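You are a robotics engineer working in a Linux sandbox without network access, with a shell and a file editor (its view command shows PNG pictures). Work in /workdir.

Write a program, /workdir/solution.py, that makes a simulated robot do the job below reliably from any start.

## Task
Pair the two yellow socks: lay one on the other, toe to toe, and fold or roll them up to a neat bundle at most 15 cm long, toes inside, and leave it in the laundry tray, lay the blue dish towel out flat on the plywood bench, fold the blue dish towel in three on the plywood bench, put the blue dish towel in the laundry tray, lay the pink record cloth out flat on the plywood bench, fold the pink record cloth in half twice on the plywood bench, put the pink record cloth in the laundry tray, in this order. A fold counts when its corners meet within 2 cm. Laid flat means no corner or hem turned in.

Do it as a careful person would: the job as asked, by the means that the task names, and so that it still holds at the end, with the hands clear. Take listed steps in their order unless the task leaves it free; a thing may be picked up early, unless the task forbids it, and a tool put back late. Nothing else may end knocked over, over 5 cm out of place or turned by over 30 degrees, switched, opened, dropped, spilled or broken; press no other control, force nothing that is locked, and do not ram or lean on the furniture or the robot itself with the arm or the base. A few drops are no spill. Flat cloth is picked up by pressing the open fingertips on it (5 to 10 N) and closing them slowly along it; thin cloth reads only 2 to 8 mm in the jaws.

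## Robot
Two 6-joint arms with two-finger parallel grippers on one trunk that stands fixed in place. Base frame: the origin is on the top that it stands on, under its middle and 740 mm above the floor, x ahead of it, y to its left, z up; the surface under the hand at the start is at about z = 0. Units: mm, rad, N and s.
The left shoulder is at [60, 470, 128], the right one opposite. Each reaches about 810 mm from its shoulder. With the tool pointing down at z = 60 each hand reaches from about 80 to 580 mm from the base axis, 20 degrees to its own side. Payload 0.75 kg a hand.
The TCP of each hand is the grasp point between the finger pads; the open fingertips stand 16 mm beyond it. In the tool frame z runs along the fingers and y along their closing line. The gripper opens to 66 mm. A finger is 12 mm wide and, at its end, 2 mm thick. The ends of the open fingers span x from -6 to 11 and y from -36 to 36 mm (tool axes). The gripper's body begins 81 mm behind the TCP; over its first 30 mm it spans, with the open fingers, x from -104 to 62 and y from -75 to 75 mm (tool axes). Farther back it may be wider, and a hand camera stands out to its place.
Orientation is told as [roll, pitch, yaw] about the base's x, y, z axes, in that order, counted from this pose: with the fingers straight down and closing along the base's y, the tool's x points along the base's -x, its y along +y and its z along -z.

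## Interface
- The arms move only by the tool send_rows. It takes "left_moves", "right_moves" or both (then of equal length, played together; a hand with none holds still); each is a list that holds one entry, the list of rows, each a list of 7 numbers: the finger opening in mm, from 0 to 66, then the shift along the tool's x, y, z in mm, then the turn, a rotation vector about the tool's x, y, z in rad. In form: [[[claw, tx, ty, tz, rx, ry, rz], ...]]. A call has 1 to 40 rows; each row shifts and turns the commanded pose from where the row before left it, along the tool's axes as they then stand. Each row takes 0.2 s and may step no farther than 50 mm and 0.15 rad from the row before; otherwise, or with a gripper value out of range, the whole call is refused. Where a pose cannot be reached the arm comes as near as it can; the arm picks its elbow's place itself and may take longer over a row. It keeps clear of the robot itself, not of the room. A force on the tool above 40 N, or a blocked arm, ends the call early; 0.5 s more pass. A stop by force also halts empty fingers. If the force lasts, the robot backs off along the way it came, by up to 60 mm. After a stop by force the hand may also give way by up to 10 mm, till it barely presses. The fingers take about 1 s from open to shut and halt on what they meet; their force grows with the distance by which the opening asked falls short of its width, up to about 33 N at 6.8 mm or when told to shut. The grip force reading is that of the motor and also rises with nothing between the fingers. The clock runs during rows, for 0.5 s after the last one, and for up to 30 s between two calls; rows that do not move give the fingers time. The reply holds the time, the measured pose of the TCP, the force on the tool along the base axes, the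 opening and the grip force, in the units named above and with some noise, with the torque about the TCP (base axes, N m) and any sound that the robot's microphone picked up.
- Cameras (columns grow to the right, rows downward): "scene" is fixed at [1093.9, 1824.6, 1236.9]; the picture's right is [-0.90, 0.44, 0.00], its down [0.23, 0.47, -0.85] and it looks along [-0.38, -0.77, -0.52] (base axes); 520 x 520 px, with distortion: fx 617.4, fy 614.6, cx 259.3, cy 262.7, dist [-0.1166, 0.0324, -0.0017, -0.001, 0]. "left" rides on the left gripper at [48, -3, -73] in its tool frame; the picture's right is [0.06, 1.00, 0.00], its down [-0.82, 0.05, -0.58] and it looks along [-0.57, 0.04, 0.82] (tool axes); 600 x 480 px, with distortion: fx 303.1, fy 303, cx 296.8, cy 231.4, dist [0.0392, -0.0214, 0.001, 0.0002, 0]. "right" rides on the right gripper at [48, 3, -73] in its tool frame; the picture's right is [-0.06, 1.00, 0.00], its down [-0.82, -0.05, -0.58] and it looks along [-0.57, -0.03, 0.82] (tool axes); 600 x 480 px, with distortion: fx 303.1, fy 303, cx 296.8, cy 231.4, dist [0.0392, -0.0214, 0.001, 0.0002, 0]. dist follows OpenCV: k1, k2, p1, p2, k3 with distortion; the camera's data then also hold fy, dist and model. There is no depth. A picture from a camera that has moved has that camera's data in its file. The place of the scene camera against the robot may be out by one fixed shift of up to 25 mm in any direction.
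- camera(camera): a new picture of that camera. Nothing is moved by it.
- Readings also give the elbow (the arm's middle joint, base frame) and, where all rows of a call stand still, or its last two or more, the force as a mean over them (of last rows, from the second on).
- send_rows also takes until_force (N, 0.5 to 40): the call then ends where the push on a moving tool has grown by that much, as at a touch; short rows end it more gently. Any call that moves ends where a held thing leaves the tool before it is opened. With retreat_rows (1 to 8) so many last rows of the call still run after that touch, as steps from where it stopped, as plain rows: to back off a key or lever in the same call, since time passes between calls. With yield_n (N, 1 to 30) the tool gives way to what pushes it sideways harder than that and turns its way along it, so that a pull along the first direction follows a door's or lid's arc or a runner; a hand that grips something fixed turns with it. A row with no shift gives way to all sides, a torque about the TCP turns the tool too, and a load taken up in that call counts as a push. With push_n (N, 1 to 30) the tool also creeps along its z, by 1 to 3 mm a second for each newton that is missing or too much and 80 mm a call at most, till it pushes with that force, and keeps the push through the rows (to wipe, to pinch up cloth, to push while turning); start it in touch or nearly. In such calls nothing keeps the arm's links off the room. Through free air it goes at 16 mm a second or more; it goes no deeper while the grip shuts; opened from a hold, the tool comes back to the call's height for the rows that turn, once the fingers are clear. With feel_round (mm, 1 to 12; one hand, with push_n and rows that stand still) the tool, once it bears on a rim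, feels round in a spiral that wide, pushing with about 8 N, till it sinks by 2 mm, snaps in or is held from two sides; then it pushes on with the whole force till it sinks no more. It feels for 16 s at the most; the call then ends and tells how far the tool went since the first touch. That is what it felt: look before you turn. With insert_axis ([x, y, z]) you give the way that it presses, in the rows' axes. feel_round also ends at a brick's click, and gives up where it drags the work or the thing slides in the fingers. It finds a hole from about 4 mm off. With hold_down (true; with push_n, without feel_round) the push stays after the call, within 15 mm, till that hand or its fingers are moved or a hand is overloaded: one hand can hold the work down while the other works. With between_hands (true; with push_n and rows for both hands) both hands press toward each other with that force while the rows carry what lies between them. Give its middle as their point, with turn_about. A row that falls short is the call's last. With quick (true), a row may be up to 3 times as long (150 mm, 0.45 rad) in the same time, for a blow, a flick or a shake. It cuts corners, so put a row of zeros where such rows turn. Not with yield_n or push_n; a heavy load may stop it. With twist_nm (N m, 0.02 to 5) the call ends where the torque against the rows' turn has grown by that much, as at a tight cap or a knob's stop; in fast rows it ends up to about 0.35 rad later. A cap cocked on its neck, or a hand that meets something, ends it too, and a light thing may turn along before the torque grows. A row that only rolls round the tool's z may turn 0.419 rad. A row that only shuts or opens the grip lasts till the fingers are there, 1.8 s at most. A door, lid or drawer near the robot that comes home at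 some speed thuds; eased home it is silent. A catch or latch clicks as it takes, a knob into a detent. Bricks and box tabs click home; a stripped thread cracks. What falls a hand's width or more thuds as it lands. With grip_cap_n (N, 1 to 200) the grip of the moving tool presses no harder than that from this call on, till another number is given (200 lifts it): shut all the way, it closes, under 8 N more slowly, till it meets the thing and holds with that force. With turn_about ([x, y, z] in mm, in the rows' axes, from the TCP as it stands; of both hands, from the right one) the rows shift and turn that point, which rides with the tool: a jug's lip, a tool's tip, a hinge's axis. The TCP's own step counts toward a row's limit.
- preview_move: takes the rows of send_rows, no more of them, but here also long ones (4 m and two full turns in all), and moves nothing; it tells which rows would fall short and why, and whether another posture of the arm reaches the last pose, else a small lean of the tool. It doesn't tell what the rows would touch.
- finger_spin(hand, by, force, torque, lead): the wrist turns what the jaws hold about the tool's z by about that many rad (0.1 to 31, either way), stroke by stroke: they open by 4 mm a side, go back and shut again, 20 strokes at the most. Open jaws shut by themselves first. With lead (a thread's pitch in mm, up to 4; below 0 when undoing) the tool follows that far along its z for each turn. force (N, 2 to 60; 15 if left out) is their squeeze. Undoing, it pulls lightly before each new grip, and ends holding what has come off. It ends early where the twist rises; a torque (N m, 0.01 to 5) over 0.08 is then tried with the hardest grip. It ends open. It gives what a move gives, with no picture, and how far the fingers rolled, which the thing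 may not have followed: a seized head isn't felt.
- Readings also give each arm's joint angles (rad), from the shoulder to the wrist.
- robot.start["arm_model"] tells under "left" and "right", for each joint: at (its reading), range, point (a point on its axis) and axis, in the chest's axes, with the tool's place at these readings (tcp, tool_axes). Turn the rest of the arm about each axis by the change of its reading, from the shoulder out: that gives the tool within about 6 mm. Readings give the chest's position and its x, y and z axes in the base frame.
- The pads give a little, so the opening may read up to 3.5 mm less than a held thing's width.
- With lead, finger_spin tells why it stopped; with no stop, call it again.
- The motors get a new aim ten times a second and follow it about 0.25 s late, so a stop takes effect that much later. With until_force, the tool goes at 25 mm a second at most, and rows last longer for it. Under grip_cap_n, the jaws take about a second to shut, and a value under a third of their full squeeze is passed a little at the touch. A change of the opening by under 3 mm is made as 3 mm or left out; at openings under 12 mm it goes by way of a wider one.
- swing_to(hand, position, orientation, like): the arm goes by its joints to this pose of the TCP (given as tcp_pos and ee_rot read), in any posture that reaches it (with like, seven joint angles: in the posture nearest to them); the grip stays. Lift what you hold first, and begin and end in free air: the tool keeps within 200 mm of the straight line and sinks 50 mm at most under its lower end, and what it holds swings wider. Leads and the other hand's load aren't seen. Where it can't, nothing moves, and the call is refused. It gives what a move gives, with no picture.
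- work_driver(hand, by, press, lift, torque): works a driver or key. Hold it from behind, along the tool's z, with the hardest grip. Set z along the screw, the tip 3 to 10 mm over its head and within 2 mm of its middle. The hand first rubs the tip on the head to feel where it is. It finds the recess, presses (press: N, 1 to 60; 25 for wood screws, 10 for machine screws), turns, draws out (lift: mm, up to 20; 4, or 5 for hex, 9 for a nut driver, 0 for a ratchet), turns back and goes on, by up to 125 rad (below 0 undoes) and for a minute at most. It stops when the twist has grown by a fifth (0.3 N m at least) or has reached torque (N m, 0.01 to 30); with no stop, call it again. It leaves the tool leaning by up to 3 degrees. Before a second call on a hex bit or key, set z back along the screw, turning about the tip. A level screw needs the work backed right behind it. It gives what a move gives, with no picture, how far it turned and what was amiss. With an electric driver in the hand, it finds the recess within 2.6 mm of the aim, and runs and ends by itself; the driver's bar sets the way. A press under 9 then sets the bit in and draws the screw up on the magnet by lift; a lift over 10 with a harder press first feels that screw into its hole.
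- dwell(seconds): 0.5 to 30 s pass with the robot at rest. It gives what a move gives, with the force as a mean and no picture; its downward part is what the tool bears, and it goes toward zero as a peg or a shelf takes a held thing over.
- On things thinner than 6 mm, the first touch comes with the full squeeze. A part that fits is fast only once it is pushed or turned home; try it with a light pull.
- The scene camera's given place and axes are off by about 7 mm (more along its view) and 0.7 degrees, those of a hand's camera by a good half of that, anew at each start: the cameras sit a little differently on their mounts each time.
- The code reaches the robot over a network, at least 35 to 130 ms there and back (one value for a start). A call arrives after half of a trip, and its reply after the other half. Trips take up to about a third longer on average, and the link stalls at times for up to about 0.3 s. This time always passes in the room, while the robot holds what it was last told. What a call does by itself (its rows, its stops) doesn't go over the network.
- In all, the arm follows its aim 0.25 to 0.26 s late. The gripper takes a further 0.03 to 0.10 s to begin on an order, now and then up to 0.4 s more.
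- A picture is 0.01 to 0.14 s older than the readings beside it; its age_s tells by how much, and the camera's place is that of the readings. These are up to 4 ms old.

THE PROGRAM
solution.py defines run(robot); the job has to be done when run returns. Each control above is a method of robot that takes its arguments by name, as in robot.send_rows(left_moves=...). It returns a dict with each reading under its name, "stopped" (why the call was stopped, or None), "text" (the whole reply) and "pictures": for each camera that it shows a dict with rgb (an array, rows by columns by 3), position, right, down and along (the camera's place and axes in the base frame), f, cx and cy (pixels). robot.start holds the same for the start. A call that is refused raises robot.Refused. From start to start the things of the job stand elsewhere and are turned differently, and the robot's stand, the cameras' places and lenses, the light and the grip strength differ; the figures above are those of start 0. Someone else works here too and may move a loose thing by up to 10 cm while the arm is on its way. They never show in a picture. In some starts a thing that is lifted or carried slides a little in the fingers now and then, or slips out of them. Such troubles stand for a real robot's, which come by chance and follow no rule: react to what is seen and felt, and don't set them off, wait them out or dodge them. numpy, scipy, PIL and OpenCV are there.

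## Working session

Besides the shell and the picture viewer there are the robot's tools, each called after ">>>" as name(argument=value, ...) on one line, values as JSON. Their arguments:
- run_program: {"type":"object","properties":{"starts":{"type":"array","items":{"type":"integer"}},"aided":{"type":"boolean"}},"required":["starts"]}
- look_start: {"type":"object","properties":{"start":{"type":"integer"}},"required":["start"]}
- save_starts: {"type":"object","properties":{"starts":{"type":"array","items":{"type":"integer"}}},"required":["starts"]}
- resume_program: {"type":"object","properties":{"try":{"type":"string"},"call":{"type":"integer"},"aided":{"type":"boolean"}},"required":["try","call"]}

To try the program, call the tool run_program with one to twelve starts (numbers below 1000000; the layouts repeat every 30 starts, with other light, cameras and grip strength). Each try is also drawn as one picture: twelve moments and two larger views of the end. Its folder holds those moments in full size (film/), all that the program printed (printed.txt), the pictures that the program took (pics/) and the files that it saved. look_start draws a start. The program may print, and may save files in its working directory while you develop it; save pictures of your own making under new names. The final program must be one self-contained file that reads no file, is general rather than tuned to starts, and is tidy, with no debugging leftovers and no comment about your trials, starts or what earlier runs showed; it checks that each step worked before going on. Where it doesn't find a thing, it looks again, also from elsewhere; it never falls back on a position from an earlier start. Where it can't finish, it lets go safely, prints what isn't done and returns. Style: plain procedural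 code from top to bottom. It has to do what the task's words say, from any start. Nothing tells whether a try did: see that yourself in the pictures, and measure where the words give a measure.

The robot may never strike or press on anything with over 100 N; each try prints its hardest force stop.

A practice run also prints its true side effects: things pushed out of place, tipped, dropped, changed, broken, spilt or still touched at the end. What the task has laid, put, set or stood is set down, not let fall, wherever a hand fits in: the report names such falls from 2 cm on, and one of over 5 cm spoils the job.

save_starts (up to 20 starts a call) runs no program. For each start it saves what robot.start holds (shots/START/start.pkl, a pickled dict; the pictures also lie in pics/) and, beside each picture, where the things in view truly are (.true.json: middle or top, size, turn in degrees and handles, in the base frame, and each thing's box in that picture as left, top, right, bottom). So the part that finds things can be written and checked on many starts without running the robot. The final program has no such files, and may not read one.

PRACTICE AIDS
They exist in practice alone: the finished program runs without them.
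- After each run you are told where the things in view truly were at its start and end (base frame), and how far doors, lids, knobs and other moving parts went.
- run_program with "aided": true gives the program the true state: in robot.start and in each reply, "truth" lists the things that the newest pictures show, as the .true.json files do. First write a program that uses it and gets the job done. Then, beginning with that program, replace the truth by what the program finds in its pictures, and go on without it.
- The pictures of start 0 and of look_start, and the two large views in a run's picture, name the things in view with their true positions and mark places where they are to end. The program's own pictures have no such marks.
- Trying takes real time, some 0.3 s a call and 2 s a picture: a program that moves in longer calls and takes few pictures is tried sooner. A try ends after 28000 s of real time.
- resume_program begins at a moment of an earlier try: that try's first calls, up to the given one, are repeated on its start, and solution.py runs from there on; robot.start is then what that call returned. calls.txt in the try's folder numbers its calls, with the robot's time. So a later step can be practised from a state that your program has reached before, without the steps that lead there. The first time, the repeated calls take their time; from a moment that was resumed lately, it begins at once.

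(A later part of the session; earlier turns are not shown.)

```bash
cd /workdir/dev; cat d_see.py c_hand.py
```

```text
# ---------------------------------------------------------------- seeing things on the bench

CELL = 2.0
ORIGIN = vec(-40, -600)
GRID = np.stack(np.meshgrid(np.arange(410) * CELL + ORIGIN[0], np.arange(650) * CELL + ORIGIN[1], indexing='ij'), -1)


def cell_of(xy):
    index = np.round((np.asarray(xy)[..., :2] - ORIGIN) / CELL).astype(int)
    return np.clip(index[..., 0], 0, GRID.shape[0] - 1), np.clip(index[..., 1], 0, GRID.shape[1] - 1)


def warped(pic, height):
    """A picture as seen from above on a level plane, and how well each cell is seen."""
    u, v = project(pic, np.dstack([GRID, np.full(GRID.shape[:2], height)]))
    rgb = cv2.remap(cv2.GaussianBlur(pic['rgb'].astype(np.float32), (0, 0), 0.7), u, v, cv2.INTER_LINEAR) + 2
    room = cv2.distanceTransform(np.pad(S['free'][pic['hand']][1:-1, 1:-1], 1), cv2.DIST_L2, 3)
    place = camera_pose(pic)[0]
    far = ((GRID - place[:2]) ** 2).sum(-1) + (place[2] - height) ** 2
    return rgb, np.minimum(cv2.remap(room, u, v, cv2.INTER_LINEAR) / 25, 1) ** 2 * (300 * place[2] / far) ** 4


def learn_bench(pics):
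    """Notes the tint of the bench in each camera, against which all colours are judged, and how far it reaches."""
    S['wood'] = {}
    middle = (np.abs(GRID - [350, -50]) < [200, 280]).all(-1)
    for hand in HANDS:
        views = [warped(p, 0) for p in pics if p['hand'] == hand]
        rgb = np.concatenate([view[middle & (weight > 0)] for view, weight in views])
        S['wood'][hand] = np.median(np.log(rgb[:, ::2] / rgb[:, 1:2]), 0)
    wood = ndimage.binary_opening(top_view(pics, 'wood', 0.0)[0], iterations=5)
    hull = cv2.convexHull(np.argwhere(wood)[:, ::-1].astype(np.int32))
    S['bench'] = cv2.fillConvexPoly(np.zeros(wood.shape, np.uint8), hull, 1) > 0
    for hand in HANDS:
        S['bench'] &= np.linalg.norm(GRID - S['shoulder'][hand][:2], axis=-1) > 130


def likeness(rgb, hand, colour):
    """Above zero where the colour is seen."""
    red, blue = np.moveaxis(np.log(rgb[..., ::2] / rgb[..., 1:2]) - S['wood'][hand], -1, 0)
    if colour == 'yellow':
        score = np.minimum(-blue - 0.23, 0.45 - np.abs(red - 0.1))
    elif colour == 'blue':
        score = np.minimum(-red - 0.15, blue - 0.39)
    elif colour == 'pink':
        score = np.minimum(red + 0.6 * blue - 0.28, np.minimum(red, blue - 0.05))
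    elif colour == 'wood':
        score = np.minimum(0.12 - np.abs(red), 0.14 - np.abs(blue))
    else:
        score = np.minimum(np.minimum(0.17 - np.abs(blue - 0.31), 0.16 - np.abs(red + 0.16)), rgb[..., 1] / 80 - 1)
    return np.clip(score, -0.15, 0.15)


def top_view(pics, colour, height):
    """Where on the bench the pictures show a colour, and where they show anything."""
    total, sure = np.zeros((2, *GRID.shape[:2]))
    for pic in pics:
        rgb, weight = warped(pic, height)
        seen = weight > 0
        score, bright = likeness(rgb[seen], pic['hand'], colour), rgb[seen].max(-1)
        weight = weight[seen] * ((bright > 62) | ((bright > 28) & (score > 0.1)))
        total[seen] += weight * score
        sure[seen] += weight
    known = sure > 1e-5
    score = cv2.GaussianBlur(np.where(known, total / (sure + 1e-12), -0.05), (0, 0), 0.8)
    return ndimage.binary_opening(score > 0), known


def shape_of(mask, known):
    """The outline of a patch, counterclockwise with a point every 2 mm, and which of it is truly seen."""
    line = max(cv2.findContours(mask.astype(np.uint8), cv2.RETR_EXTERNAL, cv2.CHAIN_APPROX_NONE)[0], key=len)[:, 0, ::-1]
    line = ndimage.gaussian_filter1d(line * CELL + ORIGIN, 1.0, axis=0, mode='wrap')
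    if cross(line, np.roll(line, -1, 0)).sum() < 0:
        line = line[::-1]
    closed = np.vstack([line, line[:1]])
    run = np.r_[0, np.cumsum(np.linalg.norm(np.diff(closed, axis=0), axis=1))]
    line = np.stack([np.interp(np.arange(0, run[-1], 2.0), run, closed[:, k]) for k in (0, 1)], 1)
    hidden = ndimage.binary_dilation(ndimage.binary_opening(~known & ~mask, iterations=2), iterations=4)
    return dict(mask=mask, known=known, line=line, seen=~hidden[cell_of(line)],
                area=mask.sum() * CELL ** 2, centre=GRID[mask].mean(0))


def patches(pics, colour, height):
    """The patches of a colour on the bench, the largest first."""
    mask, known = top_view(pics, colour, height)
    mask = ndimage.binary_fill_holes(mask)
    labels, count = ndimage.label(mask)
    sizes = np.bincount(labels.ravel(), minlength=count + 1)[1:] * CELL ** 2
    shapes = [shape_of(labels == k + 1, known) for k in np.argsort(-sizes) if sizes[k] > 3000]
    return [dict(s, colour=colour, height=height, all=mask) for s in shapes if S['bench'][cell_of(s['centre'])]]


def line_through(points):
    """The middle and direction (first point toward last) of a line fit, and the largest miss."""
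    middle = points.mean(0)
    way = np.linalg.svd(points - middle, full_matrices=False)[2][0]
    way = way * np.sign(way @ (points[-1] - points[0]))
    return middle, way, float(np.abs(cross(points - middle, way)).max())


def corners_of(shape):
    """The points where an outline turns sharply; the lower its flaw, the more one is like a cloth's corner."""
    line, count = shape['line'], len(shape['line'])
    before, after = line - np.roll(line, 12, 0), np.roll(line, -12, 0) - line
    turn = np.arctan2(cross(before, after), (before * after).sum(1))
    found = []
    for i in np.nonzero((turn > 0.7) & (turn == ndimage.maximum_filter1d(turn, 25, mode='wrap')))[0]:
        if not shape['seen'][(i + np.arange(-6, 7)) % count].all():
            continue
        (a, back, rough_a), (b, ahead, rough_b) = (line_through(line[(i + s * np.arange(4, 21)) % count]) for s in (-1, 1))
        angle = np.arctan2(cross(ahead, back), ahead @ back) % (2 * np.pi)
        meet = a + back * cross(b - a, ahead) / cross(back, ahead) if 0.3 < angle < 2.8 else line[i]
        blunt = np.linalg.norm(line - meet, axis=1).min()
        found.append(dict(at=meet if blunt < 7 else line[i], index=i, hems=(ahead, back), inward=unit(ahead + back), angle=angle,
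                          flaw=abs(angle - np.pi / 2) / 0.25 + max(blunt - 3, 0) / 3 + (rough_a + rough_b) / 4))
    return found


def axis_of(shape, way):
    """Of the four directions along the smallest rectangle round an outline, the nearest to `way`."""
    slant = np.radians(cv2.minAreaRect(shape['line'].astype(np.float32))[2])
    return heading(angle_of(way) + wrap(4 * (slant - angle_of(way))) / 4)


def box_of(shape, way):
    """A four-sided fit to an outline: box[i, j] is the corner at end i along `way` and on side j across it."""
    line, ahead = shape['line'], axis_of(shape, way)
    local = line @ np.c_[ahead, across(ahead)]
    low, high = local.min(0), local.max(0)
    local = (2 * local - low - high) / (high - low)
    sides = {}
    for axis in (0, 1):
        for end in (0, 1):
            on_side = (np.abs(local[:, 1 - axis]) < 0.72) & (local[:, axis] * (2 * end - 1) > 0)
            fit = cv2.fitLine(line[on_side].astype(np.float32), cv2.DIST_L1, 0, 0.01, 0.01).ravel().astype(float)
            sides[axis, end] = fit[2:], fit[:2]
    box = np.zeros((2, 2, 2))
    for i, j in np.ndindex(2, 2):
        (a, u), (b, v) = sides[0, i], sides[1, j]
        box[i, j] = a + u * cross(b - a, v) / cross(u, v)
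    return box


def sides_of(box):
    """The two lengths and the two widths of a box."""
    return np.linalg.norm(box[1] - box[0], axis=1), np.linalg.norm(box[:, 1] - box[:, 0], axis=1)


def size_of(shape):
    """The width and the length of the smallest rectangle round an outline."""
    return np.sort(cv2.minAreaRect(shape['line'].astype(np.float32))[1])


def drift(shape, pic, at):
    """How far a picture shows the outline near a place from where it was; None if it is not there any more."""
    mask, known = top_view([pic], shape['colour'], shape['height'])
    mask = ndimage.binary_fill_holes(mask)
    i, j = cell_of(at)
    new, old = (np.pad((2.0 * m - 1) * k, size)[i:i + 2 * size + 1, j:j + 2 * size + 1].astype(np.float32)
                for m, k, size in ((mask, known, 35), (shape['all'], 1, 48)))
    shifts = np.stack(np.mgrid[13:-14:-1, 13:-14:-1], -1) * CELL
    fit = cv2.matchTemplate(old, new, cv2.TM_CCORR) / max(np.abs(new).sum(), 1) - 1e-4 * (shifts ** 2).sum(-1)
    best = shifts[np.unravel_index(fit.argmax(), fit.shape)]
    log('    drift', pic['hand'], best, round(float(fit.max()), 2))  #DEV
    return best if fit.max() > 0.75 and norm(best) < 22 else None


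# ---------------------------------------------------------------- the tray

TRAY_SIZE, TRAY_FLOOR, TRAY_RIM = vec(350, 320), 4.0, 35.0


def beyond_rim(points, tray):
    """How far places lie outside a tray's rim; below zero inside it."""
    return (np.abs((points - tray['centre']) @ np.c_[tray['out'], tray['side']]) - TRAY_SIZE / 2).max(-1)


def fit_tray(pics):
    """Where an outline of the tray's size best parts white from wood; None if it fits nowhere.

    Of the tray's axes, `out` runs away from the robot and `side` to its left.
    """
    white = top_view(pics, 'white', TRAY_RIM)[0].astype(np.float32) - top_view(pics, 'wood', TRAY_RIM)[0]
    around = np.stack(np.mgrid[-125:126, -125:126], -1) * CELL
    best, most = None, 0.45
    for yaw in np.radians(np.arange(-30, 31)):
        tray = dict(centre=vec(0, 0), out=heading(yaw), side=across(heading(yaw)))
        gap = beyond_rim(around, tray)
        ring = -np.sign(gap) * np.maximum(22 - np.abs(gap), 0)
        fit = cv2.filter2D(white, -1, (ring / np.abs(ring).sum()).astype(np.float32), borderType=cv2.BORDER_CONSTANT)
        if fit.max() > most:
            best, most = dict(tray, centre=GRID[np.unravel_index(fit.argmax(), fit.shape)]), fit.max()
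    log('RES tray', best and (best['centre'], np.degrees(angle_of(best['out'])).round()), round(float(most), 2), truth('laundry')['centre'], truth('laundry')['yaw'])  #DEV
    return best


def in_tray(out, side):
    return S['tray']['centre'] + out * S['tray']['out'] + side * S['tray']['side']


def tray_edge():
    """How far to the left the bench is free of the tray."""
    return min(in_tray(end * TRAY_SIZE[0] / 2, -TRAY_SIZE[1] / 2)[1] for end in (-1, 1))


# ---------------------------------------------------------------- going places and looking

SURVEY = [(0.15, -0.15, 1.45, 0, 1.85, 0.15), (0.2, -0.5, 2.0, 0, 1.2, -0.3), (0.7, 0.1, 1.5, 0, 1.55, 0.6),
          (0.5, 0.1, 0.9, 0, 2.1, -0.8), (0.85, 0.15, 0.65, 0, 2.05, 0), (0.6, 0.35, 0.9, 0, 1.9, 0.9),
          (0.6, 0.12, 0.92, 0.7, 1.87, 0.98)]
FAST, REACH = 480, 715


def other(hand):
    return HANDS[1 - HANDS.index(hand)]


def posture(hand, q):
    """The pose for joint angles of the right arm, mirrored for the left."""
    return pose_of(hand, *forward(hand, np.array(q) * ([-1, 1, 1, -1, 1, -1] if hand == 'left' else 1)))


def rest(hand):
    return pose((270, SIDE[hand] * 440), 260, -SIDE[hand] * 0.3)


def travel(goals, opening=OPEN):
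    """Takes empty hands up and over to their poses, another hand out of the way; returns whether they got there."""
    goals = dict(goals)
    for hand in HANDS:
        if hand not in goals and norm(S['aim'][hand][:2] - goals[other(hand)][:2]) < 420:
            goals[hand] = rest(hand)
    for attempt in range(4):
        up = {h: raised(S['aim'][h], 110) for h in goals if S['aim'][h][2] < 100 and norm((S['aim'][h] - goals[h])[:2]) > 60}
        legs = [{**up, 'speed': 350}] if up else []
        if attempt > 1:
            legs.append({h: rest(h) for h in HANDS})
        if move(*legs, {**goals, 'grip': dict.fromkeys(goals, opening), 'speed': FAST}, {'rows': 1}):
            return True
    log('RES travel failed', goals)  #DEV
    return False


def look(goals):
    travel(goals)
    pics = [snap(h) for h in goals]
    keep('look', pics)  #DEV
    return pics


def survey():
    """Pictures of the whole bench, from poses that differ enough to calibrate on."""
    pics = []
    for q in SURVEY:
        travel({h: posture(h, q) for h in HANDS})
        pics += [snap(h) for h in HANDS]
    return pics


def overview(y=0.0):
    """Pictures of a strip of the bench, 40 cm wide and from front to back."""
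    return look({h: pose((370, y + SIDE[h] * 215), 340, -SIDE[h] * np.pi / 2, (0.08, -SIDE[h] * 0.17)) for h in HANDS})


def look_at(xy):
    """A picture of a place from above, by the nearer hand."""
    hand = min(HANDS, key=lambda h: distance(h, xy))
    out = bearing(hand, xy)
    xy = S['shoulder'][hand][:2] + np.clip(distance(hand, xy), 260, 800) * heading(out)
    for lean in np.arange(0, 1.3, 0.05):
        goal = pose(xy - (35 + 320 * np.sin(lean)) * heading(out), 320 * np.cos(lean), out, lean * heading(out))
        goal[0] = max(goal[0], 170)
        if motor_angles(hand, goal) is not None:
            break
    return look({hand: goal})


def find(colour, pics, height=2.0, most=1):
    """The largest patches of a colour; takes more pictures till they are found and seen all round."""
    for attempt in range(6):
        found = patches(pics, colour, height)[:most]
        if not found or found[0]['area'] < 6000:
            pics = survey()
            continue
        hidden = [(s['line'][~s['seen']], s['centre']) for s in found if (~s['seen']).sum() > 8]
        if not hidden or attempt > 3:
            keep('find', pics)  #DEV
            return found
        points, centre = hidden[0]
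        first = points[np.random.default_rng(attempt).integers(len(points))]
        place = points[np.linalg.norm(points - first, axis=1) < 120].mean(0)
        pics = pics + look_at(place + 40 * unit(place - centre))
    raise GiveUp('nothing %s is to be seen' % colour)


def tray_pictures():
    """Pictures of both halves of the tray."""
    centre = in_tray(-50, 0)
    return [look({'left': pose(centre + vec(0, 55 * way), 360, way * np.pi / 2, (0.12, 0))})[0] for way in (1, -1)]


def find_tray(pics):
    for attempt in range(3):
        tray = fit_tray(pics)
        if tray:
            S['tray'] = tray
            return
        pics = survey()
    raise GiveUp('the laundry tray is not to be seen')


# ---------------------------------------------------------------- where and how to stand on a cloth

# A grip is the place where one fingertip stands on the cloth, and the way from the cloth's edge to that place.
DEPTH, PILE_DEPTH, INSET, RIM_GAP = 35.0, 52.0, 16.0, 24.0


def stance(hand, xy, yaw, lean=(0, 0), facing=0.0):
    """A pose on the bench, in reach, with the closing line level and as nearly square to `yaw` as can be.

    Of the two ways round it takes the one nearer to `facing`, and of `lean` the part that keeps the line level.
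    """
    out = bearing(hand, xy)
    xy = S['shoulder'][hand][:2] + np.clip(distance(hand, xy), 150, REACH) * heading(out)
    spare = 18 * heading(out)
    for share in np.linspace(1, 0, 11):
        ahead = out + share * wrap(2 * (yaw - out)) / 2
        way, behind = heading(ahead), out + wrap(ahead + np.pi - out)
        turn = behind if np.cos(ahead - facing) < 0 and abs(behind - out) < 2.6 else ahead
< truncated lines 331-340 >
...their bodies stay clear at this distance."""
    return float(np.clip(0.18 + (215 - gap) / 190, 0.18, 0.7))


def stances(grips, turns=None):
    """The poses for grips, such that the hands can go on to turn by so much."""
    poses = {}
    for hand, (at, inward) in grips.items():
        span = grips.get(other(hand), grips[hand])[0] - at
        facing = (bearing(hand, at) - SIDE[hand] - turns[hand]) / 2 if turns else S['aim'][hand][3]
        poses[hand] = stance(hand, at, angle_of(inward) + np.pi / 2, lean_for(norm(span)) * unit(span), facing)
    return poses


def clears_rim(grip, opening=OPEN):
    gaps = beyond_rim(grip[0] - np.outer([0, opening], grip[1]), S['tray'])
    return gaps.min() > RIM_GAP or gaps.max() < -RIM_GAP


def off_rim(grip, opening=OPEN):
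    """The grip, moved deeper into the cloth where a finger would meet the tray's rim; None if that is no help."""
    deeper = [(grip[0] + more * grip[1], grip[1]) for more in range(0, 50, 4)]
    return next((g for g in deeper if clears_rim(g, opening)), None)


def effort(hand, grip):
    """How awkward a grip is for a hand: nought in easy reach, infinite out of reach."""
    at, inward = grip
    if distance(hand, at) > REACH or not clears_rim(grip, 56):
        return np.inf
    p = stance(hand, at, angle_of(inward) + np.pi / 2)
    cramped = max(0, 220 - distance(hand, at)) / 30 + max(0, 150 - at[0]) / 15
    return norm(p[4:]) + 5 * abs(heading(p[3]) @ inward) + cramped


def handier(grip):
    return min(HANDS, key=lambda h: (effort(h, grip) + distance(h, grip[0]) / 1000, distance(h, grip[0])))


def moved_to(hand, xy, z, turn=0.0):
    """A hand's present pose, moved to a place and turned as far as its wrist allows."""
    out = bearing(hand, xy)
    return pose(xy, z, out + np.clip(S['aim'][hand][3] + turn - out, -2.7, 2.7))


# ---------------------------------------------------------------- pinching and stroking

def holds(hand):
    return S['grip'][hand] == 0 and S['last'][hand + '_opening'] > 0.4


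def press(targets, above):
    """Sets the fingertips down on their places with a light force; returns False if they met something higher."""
    move({**{h: raised(p, above + S['floor'][h]) for h, p in targets.items()}, 'speed': 300})
    aims = {h: shifted(p, (p - where(h))[:2] - 3 * heading(bearing(h, p))) for h, p in targets.items()}
    depth = {h: S['floor'][h] - 6 + targets[h][2] for h in targets}
    for attempt in range(6):
        move({**{h: raised(aims[h], depth[h]) for h in targets}, 'speed': 100}, {'rows': 1})
        light = [h for h in targets if S['last'][h + '_contact_force'][2] < 7]
        if not light:
            break
        for h in light:
            depth[h] -= 4
    heights = {h: where(h)[2] - p[2] for h, p in targets.items()}
    if max(heights.values()) > 27:
        log('RES high', heights)  #DEV
        return False
    S['floor'].update({h: float(np.clip(z, -10, 8)) for h, z in heights.items()})
    return True


def pinch(targets, inward, opening, top):
    """Sets one finger of each hand on its target and sweeps the cloth up against it with the other."""
    sweep = {h: opening / 2 * across(heading(p[3])) * np.sign(across(heading(p[3])) @ inward[h]) for h, p in targets.items()}
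    starts = {h: shifted(p, -sweep[h]) for h, p in targets.items()}
    above = {h: raised(p, top + 60) for h, p in starts.items()}
    if not (move({**above, 'grip': dict.fromkeys(targets, opening), 'speed': FAST}) and press(starts, top + 16)):
        return False
    info = {h: f"err={(where(h) - starts[h])[:2].round(0)} z={where(h)[2]:.0f} F={S['last'][h + '_contact_force'][2]}" for h in targets}  #DEV
    shut = {h: shifted(S['aim'][h], sweep[h]) for h in targets}
    lifted = {h: raised(p, p[2] + S['floor'][h] + 30) for h, p in targets.items()}
    closed = dict.fromkeys(targets, 0)
    if not move({**shut, 'grip': closed, 'rows': 6}, {'rows': 2}, {**lifted, 'speed': 60}, {'rows': 1}):
        move({'grip': closed}, {**lifted, 'speed': 60})
    log('RES pinch', opening, {h: info[h] + f' -> {state(h)} off={(where(h) - targets[h])[:2].round(0)} lean={targets[h][4:]}' for h in targets})  #DEV
    return all(holds(h) for h in targets)


def take(shape, grips, turns, opening=52, top=0, tilt=0.0):
    """Looks closely once more and pinches a thing; returns whether every hand has it.

    A tilt brings the outer finger down to the bench while the inner one stands on a pile.
    """
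    targets = {h: tilted(p, tilt * grips[h][1]) for h, p in stances(grips, turns).items()}
    pics = look({h: backed(raised(p, top), 150) for h, p in targets.items()})
    drifts = {pic['hand']: drift(shape, pic, grips[pic['hand']][0]) for pic in pics}
    S['doubted'] = not S['doubted'] and any(d is None for d in drifts.values())
    if S['doubted']:
        log('RES doubted')  #DEV
        return False
    targets = {h: shifted(p, vec(0, 0) if drifts[h] is None else drifts[h]) for h, p in targets.items()}
    if pinch(targets, {h: grips[h][1] for h in grips}, opening, top):
        return True
    put_down(grips)
    return False


def tilted(p, by):
    return p + np.r_[0, 0, 0, 0, by]


def stroke(grips, top=0):
    """Pins cloth with one finger and opens the other outward over it, which lays a curled hem or corner down."""
    grips = {h: off_rim(grip) for h, grip in grips.items() if off_rim(grip) and distance(h, grip[0]) < REACH}
    if not grips:
        return
    ramp = TUNE['ramp']
    pins = {h: tilted(p, (-0.05 - ramp) * grips[h][1]) for h, p in stances(grips).items()}
    if not (travel({h: raised(p, top + 60) for h, p in pins.items()}, 4) and press(pins, top + 22)):
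        return
    ends = {h: tilted(shifted(S['aim'][h], -31 * grips[h][1]), ramp * grips[h][1]) for h in pins}
    move({**ends, 'grip': dict.fromkeys(pins, OPEN), 'rows': 7}, {'rows': 1},
         {**{h: raised(p, top + 60) for h, p in ends.items()}, 'speed': 150})


# ---------------------------------------------------------------- carrying and letting go

def carry(*legs):
    """Moves with cloth in the hands; returns False as soon as a hand has lost it or cannot go on."""
    hands = [h for h in HANDS if any(h in leg for leg in legs)]
    for attempt in range(4):
        if not all(holds(h) for h in hands):
            break
        if move(*legs):
            return all(holds(h) for h in hands)
        gaps = [sum(norm(leg[h][:3] - S['aim'][h][:3]) for h in hands if h in leg) or np.inf for leg in legs]
        legs = legs[int(np.argmin(gaps)):]
    log('RES lost', {h: state(h) for h in hands})  #DEV
    return False


def let_go(hands, opening):
    """Opens the fingers and draws them off upward, aslant as far as they are tilted along their closing line."""
    above = {}
    for hand in hands:
        p, closing = S['aim'][hand], across(heading(S['aim'][hand][3]))
        above[hand] = raised(shifted(p, -TUNE['back'] * closing * (closing @ p[4:])), p[2] + 60)
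    for attempt in range(3):
        if move({'grip': dict.fromkeys(hands, opening)}, {**above, 'speed': 200}):
            break


def put_down(hands):
    """Lowers whatever the hands still hold where they are, and lets go."""
    low = {h: raised(S['aim'][h], min(S['aim'][h][2], 45)) for h in hands if holds(h)}
    if low:
        move({**low, 'speed': 150})
    let_go(hands, 50)


def set_down(legs, places, opening):
    """Carries cloth along the legs and the last bit down to its places, making up for the sag of the arms, and lets go."""
    if carry(*legs):
        sag = {h: np.r_[(where(h) - S['aim'][h])[:3], 0, 0, 0] for h in places}
        if carry({**{h: raised(p, p[2] + S['floor'][h]) - sag[h] for h, p in places.items()}, 'speed': 100}):
            log('RES down', {h: (where(h) - p)[:3].round(0) for h, p in places.items()})  #DEV
            let_go(places, opening)
            return True
    put_down(places)
    return False


def hoist(goals):
    """The legs that take held cloth to the poses, rising first; two hands keep their distance while they turn."""
    legs = []
    for share, rise in ((0.1, 0.45), (0.35, 0.85), (0.68, 1), (1, 1)):
        leg = {h: S['aim'][h] + vec(share, share, rise, share, share, share) * (p - S['aim'][h]) for h, p in goals.items()}
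        if len(leg) == 2:
            before, span, after = ((poses['left'] - poses['right'])[:2] for poses in (S['aim'], leg, goals))
            short = (1 - share) * norm(before) + share * norm(after) - norm(span)
            leg = {h: shifted(p, SIDE[h] * short / 2 * unit(span)) for h, p in leg.items()}
        legs.append({**leg, 'speed': 330})
    return legs


def hand_gap():
    return norm((S['aim']['left'] - S['aim']['right'])[:2])


def stretch(most):
    """Draws the hands apart till the cloth between them is taut; returns the distance at which it just is."""
    def apart(by):
        return {h: shifted(S['aim'][h], vec(0, SIDE[h] * by / 2)) for h in HANDS}
    gap = hand_gap()
    # The first bit takes up the friction of the joints, which would pass for the pull of the cloth.
    move({**apart(14), 'speed': 40})
    f0 = [S['last'][h + '_contact_force'][1] for h in HANDS]  #DEV
    move(apart(max(most - gap, 20)), until_force=5)
    log('RES stretch', round(gap), round(hand_gap()), f0, [S['last'][h + '_contact_force'][1] for h in HANDS], [state(h) for h in HANDS], str(S['last']['stopped'])[:30])  #DEV
    return max(gap, hand_gap() - 20)


def spread(places, run, hang, opening=26):
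    """Lets held cloth hang, then lays it out by sinking along `run` to the places, and lets go."""
    def stage(share, z):
        return {h: raised(shifted(p, (share - 1) * run), p[2] + z) for h, p in places.items()}
    legs = [{'rows': 2}, stage(0.24, 0.93 * hang), stage(0.57, 0.6 * hang),
            stage(1 - 35 / norm(run), min(48, 0.4 * hang)), stage(1 - 10 / norm(run), 18)]
    return set_down(hoist(stage(0, hang + 35)) + legs, places, opening)


def leaning_back(hand, p, way):
    """A pose with the fingers pointing back against `way` as far as can be, so that a hem let go falls forward."""
    trials = (tilted(p, -lean * way) for lean in np.arange(TUNE['tilt'], 0, -0.05))
    return next((t for t in trials if motor_angles(hand, raised(t, 40)) is not None and motor_angles(hand, t) is not None), p)


def flip(places, opening=26):
    """Folds the held edge over to the places, along a path on which the cloth hangs without pulling."""
    starts = S['aim']
    half = np.mean([norm((places[h] - starts[h])[:2]) for h in places]) / 2
    legs = [{**{h: raised(starts[h] + share * (p - starts[h]), p[2] + 18 + rise * half) for h, p in places.items()}, 'speed': 170}
            for share, rise in ((0.12, 0.25), (0.36, 0.64), (0.5, 0.7), (0.66, 0.58), (0.95, 0.05))]
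    return set_down(legs, places, opening)


# ---------------------------------------------------------------- taking hold of a heap or a pile

def tip_grip(shape, tip):
    body = GRID[shape['mask']]
    inward = unit(body[np.linalg.norm(body - tip, axis=1) < 55].mean(0) - tip)
    return tip + (DEPTH + 3) * inward, inward


def middle_grips(shape):
    """Grips round about the middle of a patch."""
    room = ndimage.distance_transform_edt(shape['mask'])
    middle = GRID[np.unravel_index((room - np.linalg.norm(GRID - shape['centre'], axis=-1) / 20).argmax(), room.shape)]
    return [(middle + 25 * heading(a), heading(a)) for a in np.arange(8) * np.pi / 4]


def best_tip(shape, hands, shun=()):
    """The hand and the grip for the tip that juts out most, and lies far from the places to shun."""
    far = np.linalg.norm(shape['line'] - shape['centre'], axis=1)
    corners, options = corners_of(shape), [(-8, grip) for grip in middle_grips(shape)]
    for i in np.nonzero(far == ndimage.maximum_filter1d(far, 31, mode='wrap'))[0]:
        grip = tip_grip(shape, shape['line'][i])
        flaw = min([c['flaw'] for c in corners if norm(c['at'] - shape['line'][i]) < 15] + [8])
        options.append((far[i] / 30 - flaw / 4 + min([norm(grip[0] - p) for p in shun], default=0) / 60, off_rim(grip) or grip))
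    others = ndimage.binary_dilation(shape['all'] & ~shape['mask'], iterations=7)
    options = [(effort(hand, grip) + 4 * rank - gain + 5 * others[cell_of(grip[0] - 58 * grip[1])], hand, grip)
               for gain, grip in options for rank, hand in enumerate(hands)]
    cost, hand, grip = min(options, key=lambda option: option[0])
    if cost == np.inf:
        raise GiveUp('the %s thing lies out of reach' % shape['colour'])
    return hand, grip


def trail(shape, hand, grip, goal, run, hang):
    """Lifts a thing by one grip and draws it out over the bench, the held tip first."""
    way = unit(run)
    turn = wrap(angle_of(-way) - angle_of(grip[1]))
    log('RES trail', hand, grip, goal)  #DEV
    if not (take(shape, {hand: grip}, {hand: turn}, 58, top=30) and spread({hand: moved_to(hand, goal, 8, turn)}, run, hang, 30)):
        return False
    behind = goal - 15 * way, -way
    stroke({hand if effort(hand, behind) < 1 else handier(behind): behind}, 10)
    return True


def end_grip(shape, way, depth):
    """A grip in the middle of the end from which `way` leads into a folded thing, and the length behind it."""
    inward, body = axis_of(shape, way), GRID[shape['mask']]
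    along = body @ inward
    middle = body[along < along.min() + 2 * depth].mean(0)
    along = along[np.abs(cross(body - middle, inward)) < 12]
    return (middle + (along.min() + depth - middle @ inward) * inward, inward), np.ptp(along) - depth


def put_in_tray(shape, out, side, top=10):
    """Takes a folded thing by its left end and lays it at a place in the tray; returns it as it then lies."""
    find_tray(tray_pictures())
    way, thick = S['tray']['side'], top > 20
    for attempt in range(4):
        grip, behind = end_grip(shape, vec(0, -1), 48)
        turn = wrap(angle_of(-way) - angle_of(grip[1]))
        if take(shape, {'left': grip}, {'left': turn}, OPEN, top, 0.1 if thick else 0.03):
            break
        shape = find(shape['colour'], look_at(shape['centre']), shape['height'])[0]
    else:
        return shape
    rim, goal = in_tray(out, -TRAY_SIZE[1] / 2), in_tray(out, side + (behind - DEPTH) / 2)
    place = moved_to('left', goal, TRAY_FLOOR + max(10, top / 2), turn)
    if not thick:
        # A folded cloth is drawn over the rim, since its layers would part if it hung.
        path = (rim - 50 * way, 62), (rim + 30 * way, 62), (goal - 15 * way, 32)
        set_down([{'left': pose(xy, z, place[3]), 'speed': 150} for xy, z in path], {'left': place}, 30)
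    elif carry(*hoist({'left': pose(rim + 20 * way, behind + 85, place[3])})):
        spread({'left': place}, goal - rim - 20 * way, behind, 44)
    else:
        put_down(['left'])
    pics = tray_pictures()
    find_tray(pics)
    return find(shape['colour'], pics, shape['height'] + TRAY_FLOOR)[0]


def lies_in_tray(shape):
    return beyond_rim(shape['line'], S['tray']).max() < 6
```

```bash
cd /workdir/dev; cat e_cloth.py
```

```text
# ---------------------------------------------------------------- laying a cloth out flat

# A fold is the way it goes, the share of the length at which the corners land, its hands, and the size it leaves.
TOWEL = dict(name='blue dish towel', colour='blue', width=277.0, length=402.0, lane=10.0, place=(-80, 0),
             folds=[(vec(1, 0), 0.66, HANDS, (268, 280)), (vec(-1, 0), 0.98, HANDS, (137, 282))])
RECORD_CLOTH = dict(name='pink record cloth', colour='pink', width=259.0, length=259.0, lane=60.0, place=(85, -52),
                    folds=[(vec(-1, 0), 0.99, HANDS, (130, 264)), (vec(0, -1), 1.01, ['left'], (130, 134))])
TRAILS = {'right': (vec(190, 140), vec(0.6, -0.8)), 'left': (vec(450, 200), vec(-0.55, -0.83))}
PARKING = vec(290, -420)


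def share_of(cloth, shape):
    return shape['area'] / (cloth['width'] * cloth['length'])


def hem_grip(shape, end, along, inward):
    """A grip on a hem as near to its end as the cloth lies under the finger."""
    for inset in INSET + np.arange(0, 31, 5):
        at = end + inset * along + DEPTH * inward
        if shape['mask'][cell_of(at - 10 * along)]:
            return at, inward
    return tip_grip(shape, end)


def hem_grips(shape, box):
    """Grips at both corners of the hem at which a box begins."""
    return [hem_grip(shape, box[0, j], unit(box[0, 1 - j] - box[0, j]), unit(box[1, j] - box[0, j])) for j in (0, 1)]


def holds_on(cloth, shape):
    """The ways to hold a cloth in two places, each with its cost: best are the two corners of a short hem."""
    width, length, line = cloth['width'], cloth['length'], shape['line']
    options = []
    if share_of(cloth, shape) > 0.85:
        for way in (vec(1, 0), vec(0, 1), vec(0, -1), vec(-1, 0)):
            box = box_of(shape, way)
            options.append((2 + 3 * (sides_of(box)[1].mean() > width + 50), hem_grips(shape, box)))
    for a, b in permutations([c for c in corners_of(shape) if c['angle'] < 2.15], 2):
        arc = np.roll(line, -a['index'], 0)[:(b['index'] - a['index']) % len(line)]
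        span, along = norm(b['at'] - a['at']), unit(b['at'] - a['at'])
        if len(arc) > len(line) / 2 or span < 175:
            continue
        bulge = cross(arc - a['at'], along)
        lines = (0, width), (1, length), (2.5, np.hypot(width, length))
        cost = min([cost + abs(full - span) / 60 for cost, full in lines if span < full + 14], default=9)
        cost += min(bulge.max(), 120) / 40 + max(-bulge.min() - 20, 0) / 15 + sum(max(c['angle'] - 1.75, 0) / 0.2 for c in (a, b))
        inward = across(along)
        options.append((cost, [hem_grip(shape, c['at'], way, inward) if c['inward'] @ inward > 0.4 else tip_grip(shape, c['at'])
                               for c, way in ((a, along), (b, -along))]))
    return options


def best_hold(cloth, shape, shun):
    """The most promising two-handed hold, with the turn that brings the hands abreast; None if none is any good."""
    best, least = None, 7.0
    for cost, pair in sorted(holds_on(cloth, shape), key=lambda option: option[0]):
        cost += 1.2 * sum(any(norm(at - p) < 70 for p in shun) for at, inward in pair)
        for left, right in (pair, pair[::-1]):
            span = left[0] - right[0]
            turn = wrap(np.pi / 2 - angle_of(span))
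            room = norm(span) - 90 * max(abs(inward @ unit(span)) for at, inward in pair)
            if cost < least and abs(turn) < 1.85 and room > 140:
                total = cost + 0.4 * abs(turn) + effort('left', left) + effort('right', right)
                if total < least:
                    best, least = ({'left': left, 'right': right}, turn), total
    log('RES hold', round(least, 1), best)  #DEV
    return best


def lay(cloth, shape, grips, turn):
    """Lifts a cloth with both hands, pulls it taut and lays it out, held hem first; returns where it was let go."""
    def abreast(x, z):
        # A cloth that is held by its long side goes to the right, where both hands will reach its short hem.
        y = min(cloth['lane'] if gap < width + 10 else -70, tray_edge() - 60 - gap / 2)
        return {h: pose((x, y + SIDE[h] * gap / 2), z, yaws[h], (0, -SIDE[h] * lean_for(gap))) for h in HANDS}

    if not take(shape, grips, dict.fromkeys(grips, turn)):
        return [at for at, inward in grips.values()]
    width, length, gap = cloth['width'], cloth['length'], hand_gap() + 3
    yaws = {h: np.clip(S['aim'][h][3] + turn + SIDE[h], -2.1, 2.1) - SIDE[h] for h in HANDS}
    inward = {h: turned(grips[h][1], turn) for h in HANDS}
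    if abs(gap + 2 * INSET - width) > 12 and carry(*hoist(abreast(270, 300))):
        gap = stretch(np.hypot(width, length) - 60)
    hang = (length if gap < width + 10 else width) - DEPTH
    run = min(hang + (35 if abs(gap + 2 * INSET - width) < 20 else 110), 390)
    away = (inward['left'] + inward['right'])[0] < 0.5
    if not away and TUNE['flip']: away = True; inward = {h: v * vec(-1, 1) for h, v in inward.items()}; log('RES flipped')  #DEV
    places = abreast(155 + run if away else 190, 7)
    log('RES lay', 'away' if away else 'toward', round(gap), run)  #DEV
    if not spread(places, vec(run if away else -run, 0), hang):
        return []
    stroke({h: (p[:2] + 18 * inward[h] - vec(0, 5 * SIDE[h]), inward[h]) for h, p in places.items()})
    return [p[:2] for p in places.values()]


def flaws_of(cloth, shape, slack):
    """Where a cloth that lies nearly flat falls short of its full outline: by how much, and a grip to stroke from."""
    box = box_of(shape, vec(1, 0))
    sizes = np.array(sides_of(box))
    full = vec(cloth['length'], cloth['width'])[::1 if sizes[0].mean() > sizes[1].mean() else -1]
    axes = unit((box[1] - box[0]).sum(0)), unit((box[:, 1] - box[:, 0]).sum(0))
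    flaws = []
    for u, v in np.ndindex(5, 5):
        inward = vec((u == 0) - (u == 4), (v == 0) - (v == 4))
        if inward.any():
            along, beside = vec(4 - u, u) / 4, vec(4 - v, v) / 4
            at = beside @ (along @ box.swapaxes(0, 1))
            dent = 0 if shape['mask'][cell_of(at)] else np.linalg.norm(shape['line'] - at, axis=1).min()
            short = (np.abs(inward) * (full - [beside @ sizes[0], along @ sizes[1]])).max()
            way = unit(inward @ axes)
            flaws.append((max(dent + 1, short), at + max(48, 2 * dent + 14) * way, way))
    worst = []
    for size, at, way in sorted(flaws, key=lambda flaw: -flaw[0]):
        if size > 11 + slack and all(norm(at - grip[0]) > 100 for _, grip in worst):
            worst.append((size, (at, way)))
    log('RES flat?', sizes.round(0).tolist(), round(max(f[0] for f in flaws), 1), [g[1][0].round(0).tolist() for g in worst])  #DEV
    return worst


def flatten(cloth, shape):
    """Lifts, lays and strokes a cloth again and again, till it lies flat with its length away from the robot."""
    shun, widest, in_vain, slack, stroked = [], 0.0, 0, 0.0, False
    for attempt in range(32):
        share = share_of(cloth, shape)
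        note(f"flatten {attempt} share {share:.2f}", cloth['colour'])  #DEV
        if share > 0.85:
            box, flaws = box_of(shape, vec(1, 0)), flaws_of(cloth, shape, slack)
            handy = (sides_of(box)[0].mean() > cloth['length'] - 50 and unit(box[1, 0] - box[0, 0])[0] > 0.92
                     and abs(shape['centre'][1] - cloth['lane']) < 70 and 125 < box[..., 0].min() and box[..., 0].max() < 630)
            if handy and not flaws:
                return shape
            if flaws and flaws[0][0] < 45 and not stroked:
                for size, grip in flaws[:5]:
                    stroke({handier(grip): grip})
                shape, stroked = find(cloth['colour'], overview(shape['centre'][1]))[0], True
                slack += 1.5
                continue
        in_vain, widest = (0 if share > min(widest + 0.04, 0.85) else in_vain + 1), max(widest, share)
        hold = best_hold(cloth, shape, shun) if in_vain < 3 and share > 0.38 else None
        if hold:
            shun = lay(cloth, shape, *hold)
        else:
            hand, grip = best_tip(shape, ('right', 'left'), shun)
            start, way = TRAILS[hand]
            hang = np.hypot(cloth['width'], cloth['length']) - DEPTH - 20
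            run = way * min(hang + 110, 540 if hand == 'right' else 420)
            shun, widest = [start + run if trail(shape, hand, grip, start + run, run, hang) else grip[0]], 0.0
        shape, stroked = find(cloth['colour'], overview(cloth['lane'] - 30 if hold else -110))[0], False
    raise GiveUp('the %s does not lie flat' % cloth['name'])


# ---------------------------------------------------------------- folding a cloth and putting it away

def fold(shape, way, share, hands):
    """Folds one end of a cloth along `way`, so that its corners land at that share of its length; returns it anew."""
    depth, opening, tilt = (DEPTH, 52, 0.0) if len(hands) == 2 else (PILE_DEPTH, OPEN, 0.035)
    for attempt in range(4):
        box = box_of(shape, way)
        spans = box[1] - box[0]
        if len(hands) == 2:
            order = np.argsort(-box[0, :, 1])
            grips, shifts = dict(zip(hands, [hem_grips(shape, box)[j] for j in order])), dict(zip(hands, spans[order]))
        else:
            inward = unit(spans.sum(0))
            grips, shifts = {hands[0]: (box[0].mean(0) + depth * inward, inward)}, {hands[0]: spans.mean(0)}
        log('RES fold', box.reshape(4, 2).round(0).tolist())  #DEV
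        if take(shape, grips, dict.fromkeys(grips, 0.0), opening, 0, tilt):
            places = {h: raised(shifted(S['aim'][h], share * shifts[h] - 2 * depth * grips[h][1]), 10) for h in hands}
            if flip({h: leaning_back(h, p, grips[h][1]) for h, p in places.items()}):
                if TUNE['look']: judge('unstroked', find(shape['colour'], overview(shape['centre'][1]), 5.0)[0])  #DEV
                stroke({h: (p[:2] - 18 * grips[h][1] - vec(0, 5 * SIDE[h]), -grips[h][1]) for h, p in places.items()})
            return find(shape['colour'], overview(shape['centre'][1]), 5.0)[0]
        shape = find(shape['colour'], overview(shape['centre'][1]), shape['height'])[0]
    return shape


def has_size(shape, size):
    """Whether a folded cloth has the size and the square outline that it has when its corners meet."""
    miss = size_of(shape) - np.sort(size)
    judge(f"size {size_of(shape)} fill {shape['area'] / size_of(shape).prod():.2f}", shape)  #DEV
    return TUNE['lax'] or -24 < miss.min() and miss.max() < 26 and shape['area'] > 0.82 * size_of(shape).prod()


def fold_away(cloth, pics):
    """Lays a cloth out flat, folds it and puts it in the tray; begins anew where a step comes out badly."""
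    shape = find(cloth['colour'], pics, 8.0)[0]
    for attempt in range(4):
        shape = flatten(cloth, shape)
        for way, share, hands, size in cloth['folds']:
            shape = fold(shape, way, share, hands)
            if not has_size(shape, size):
                break
        else:
            shape = put_in_tray(shape, *cloth['place'])
            if has_size(shape, size) and lies_in_tray(shape):
                return
    raise GiveUp('the %s does not stay folded' % cloth['name'])


def park(cloth, pics):
    """Moves a heap to the far right, out of the way of the other things."""
    for attempt in range(4):
        shape = find(cloth['colour'], pics, 12.0)[0]
        if shape['line'][:, 1].max() < -270:
            break
        grip = min(middle_grips(shape), key=lambda g: effort('right', g) + abs(g[1][0]))
        if take(shape, {'right': grip}, {'right': 0.0}, 60, top=50):
            place = moved_to('right', PARKING, 30)
            set_down(hoist({'right': raised(place, 230)}) + [{'right': raised(place, 50)}], {'right': place}, 60)
        pics = look_at(PARKING) + look_at(shape['centre'])
```

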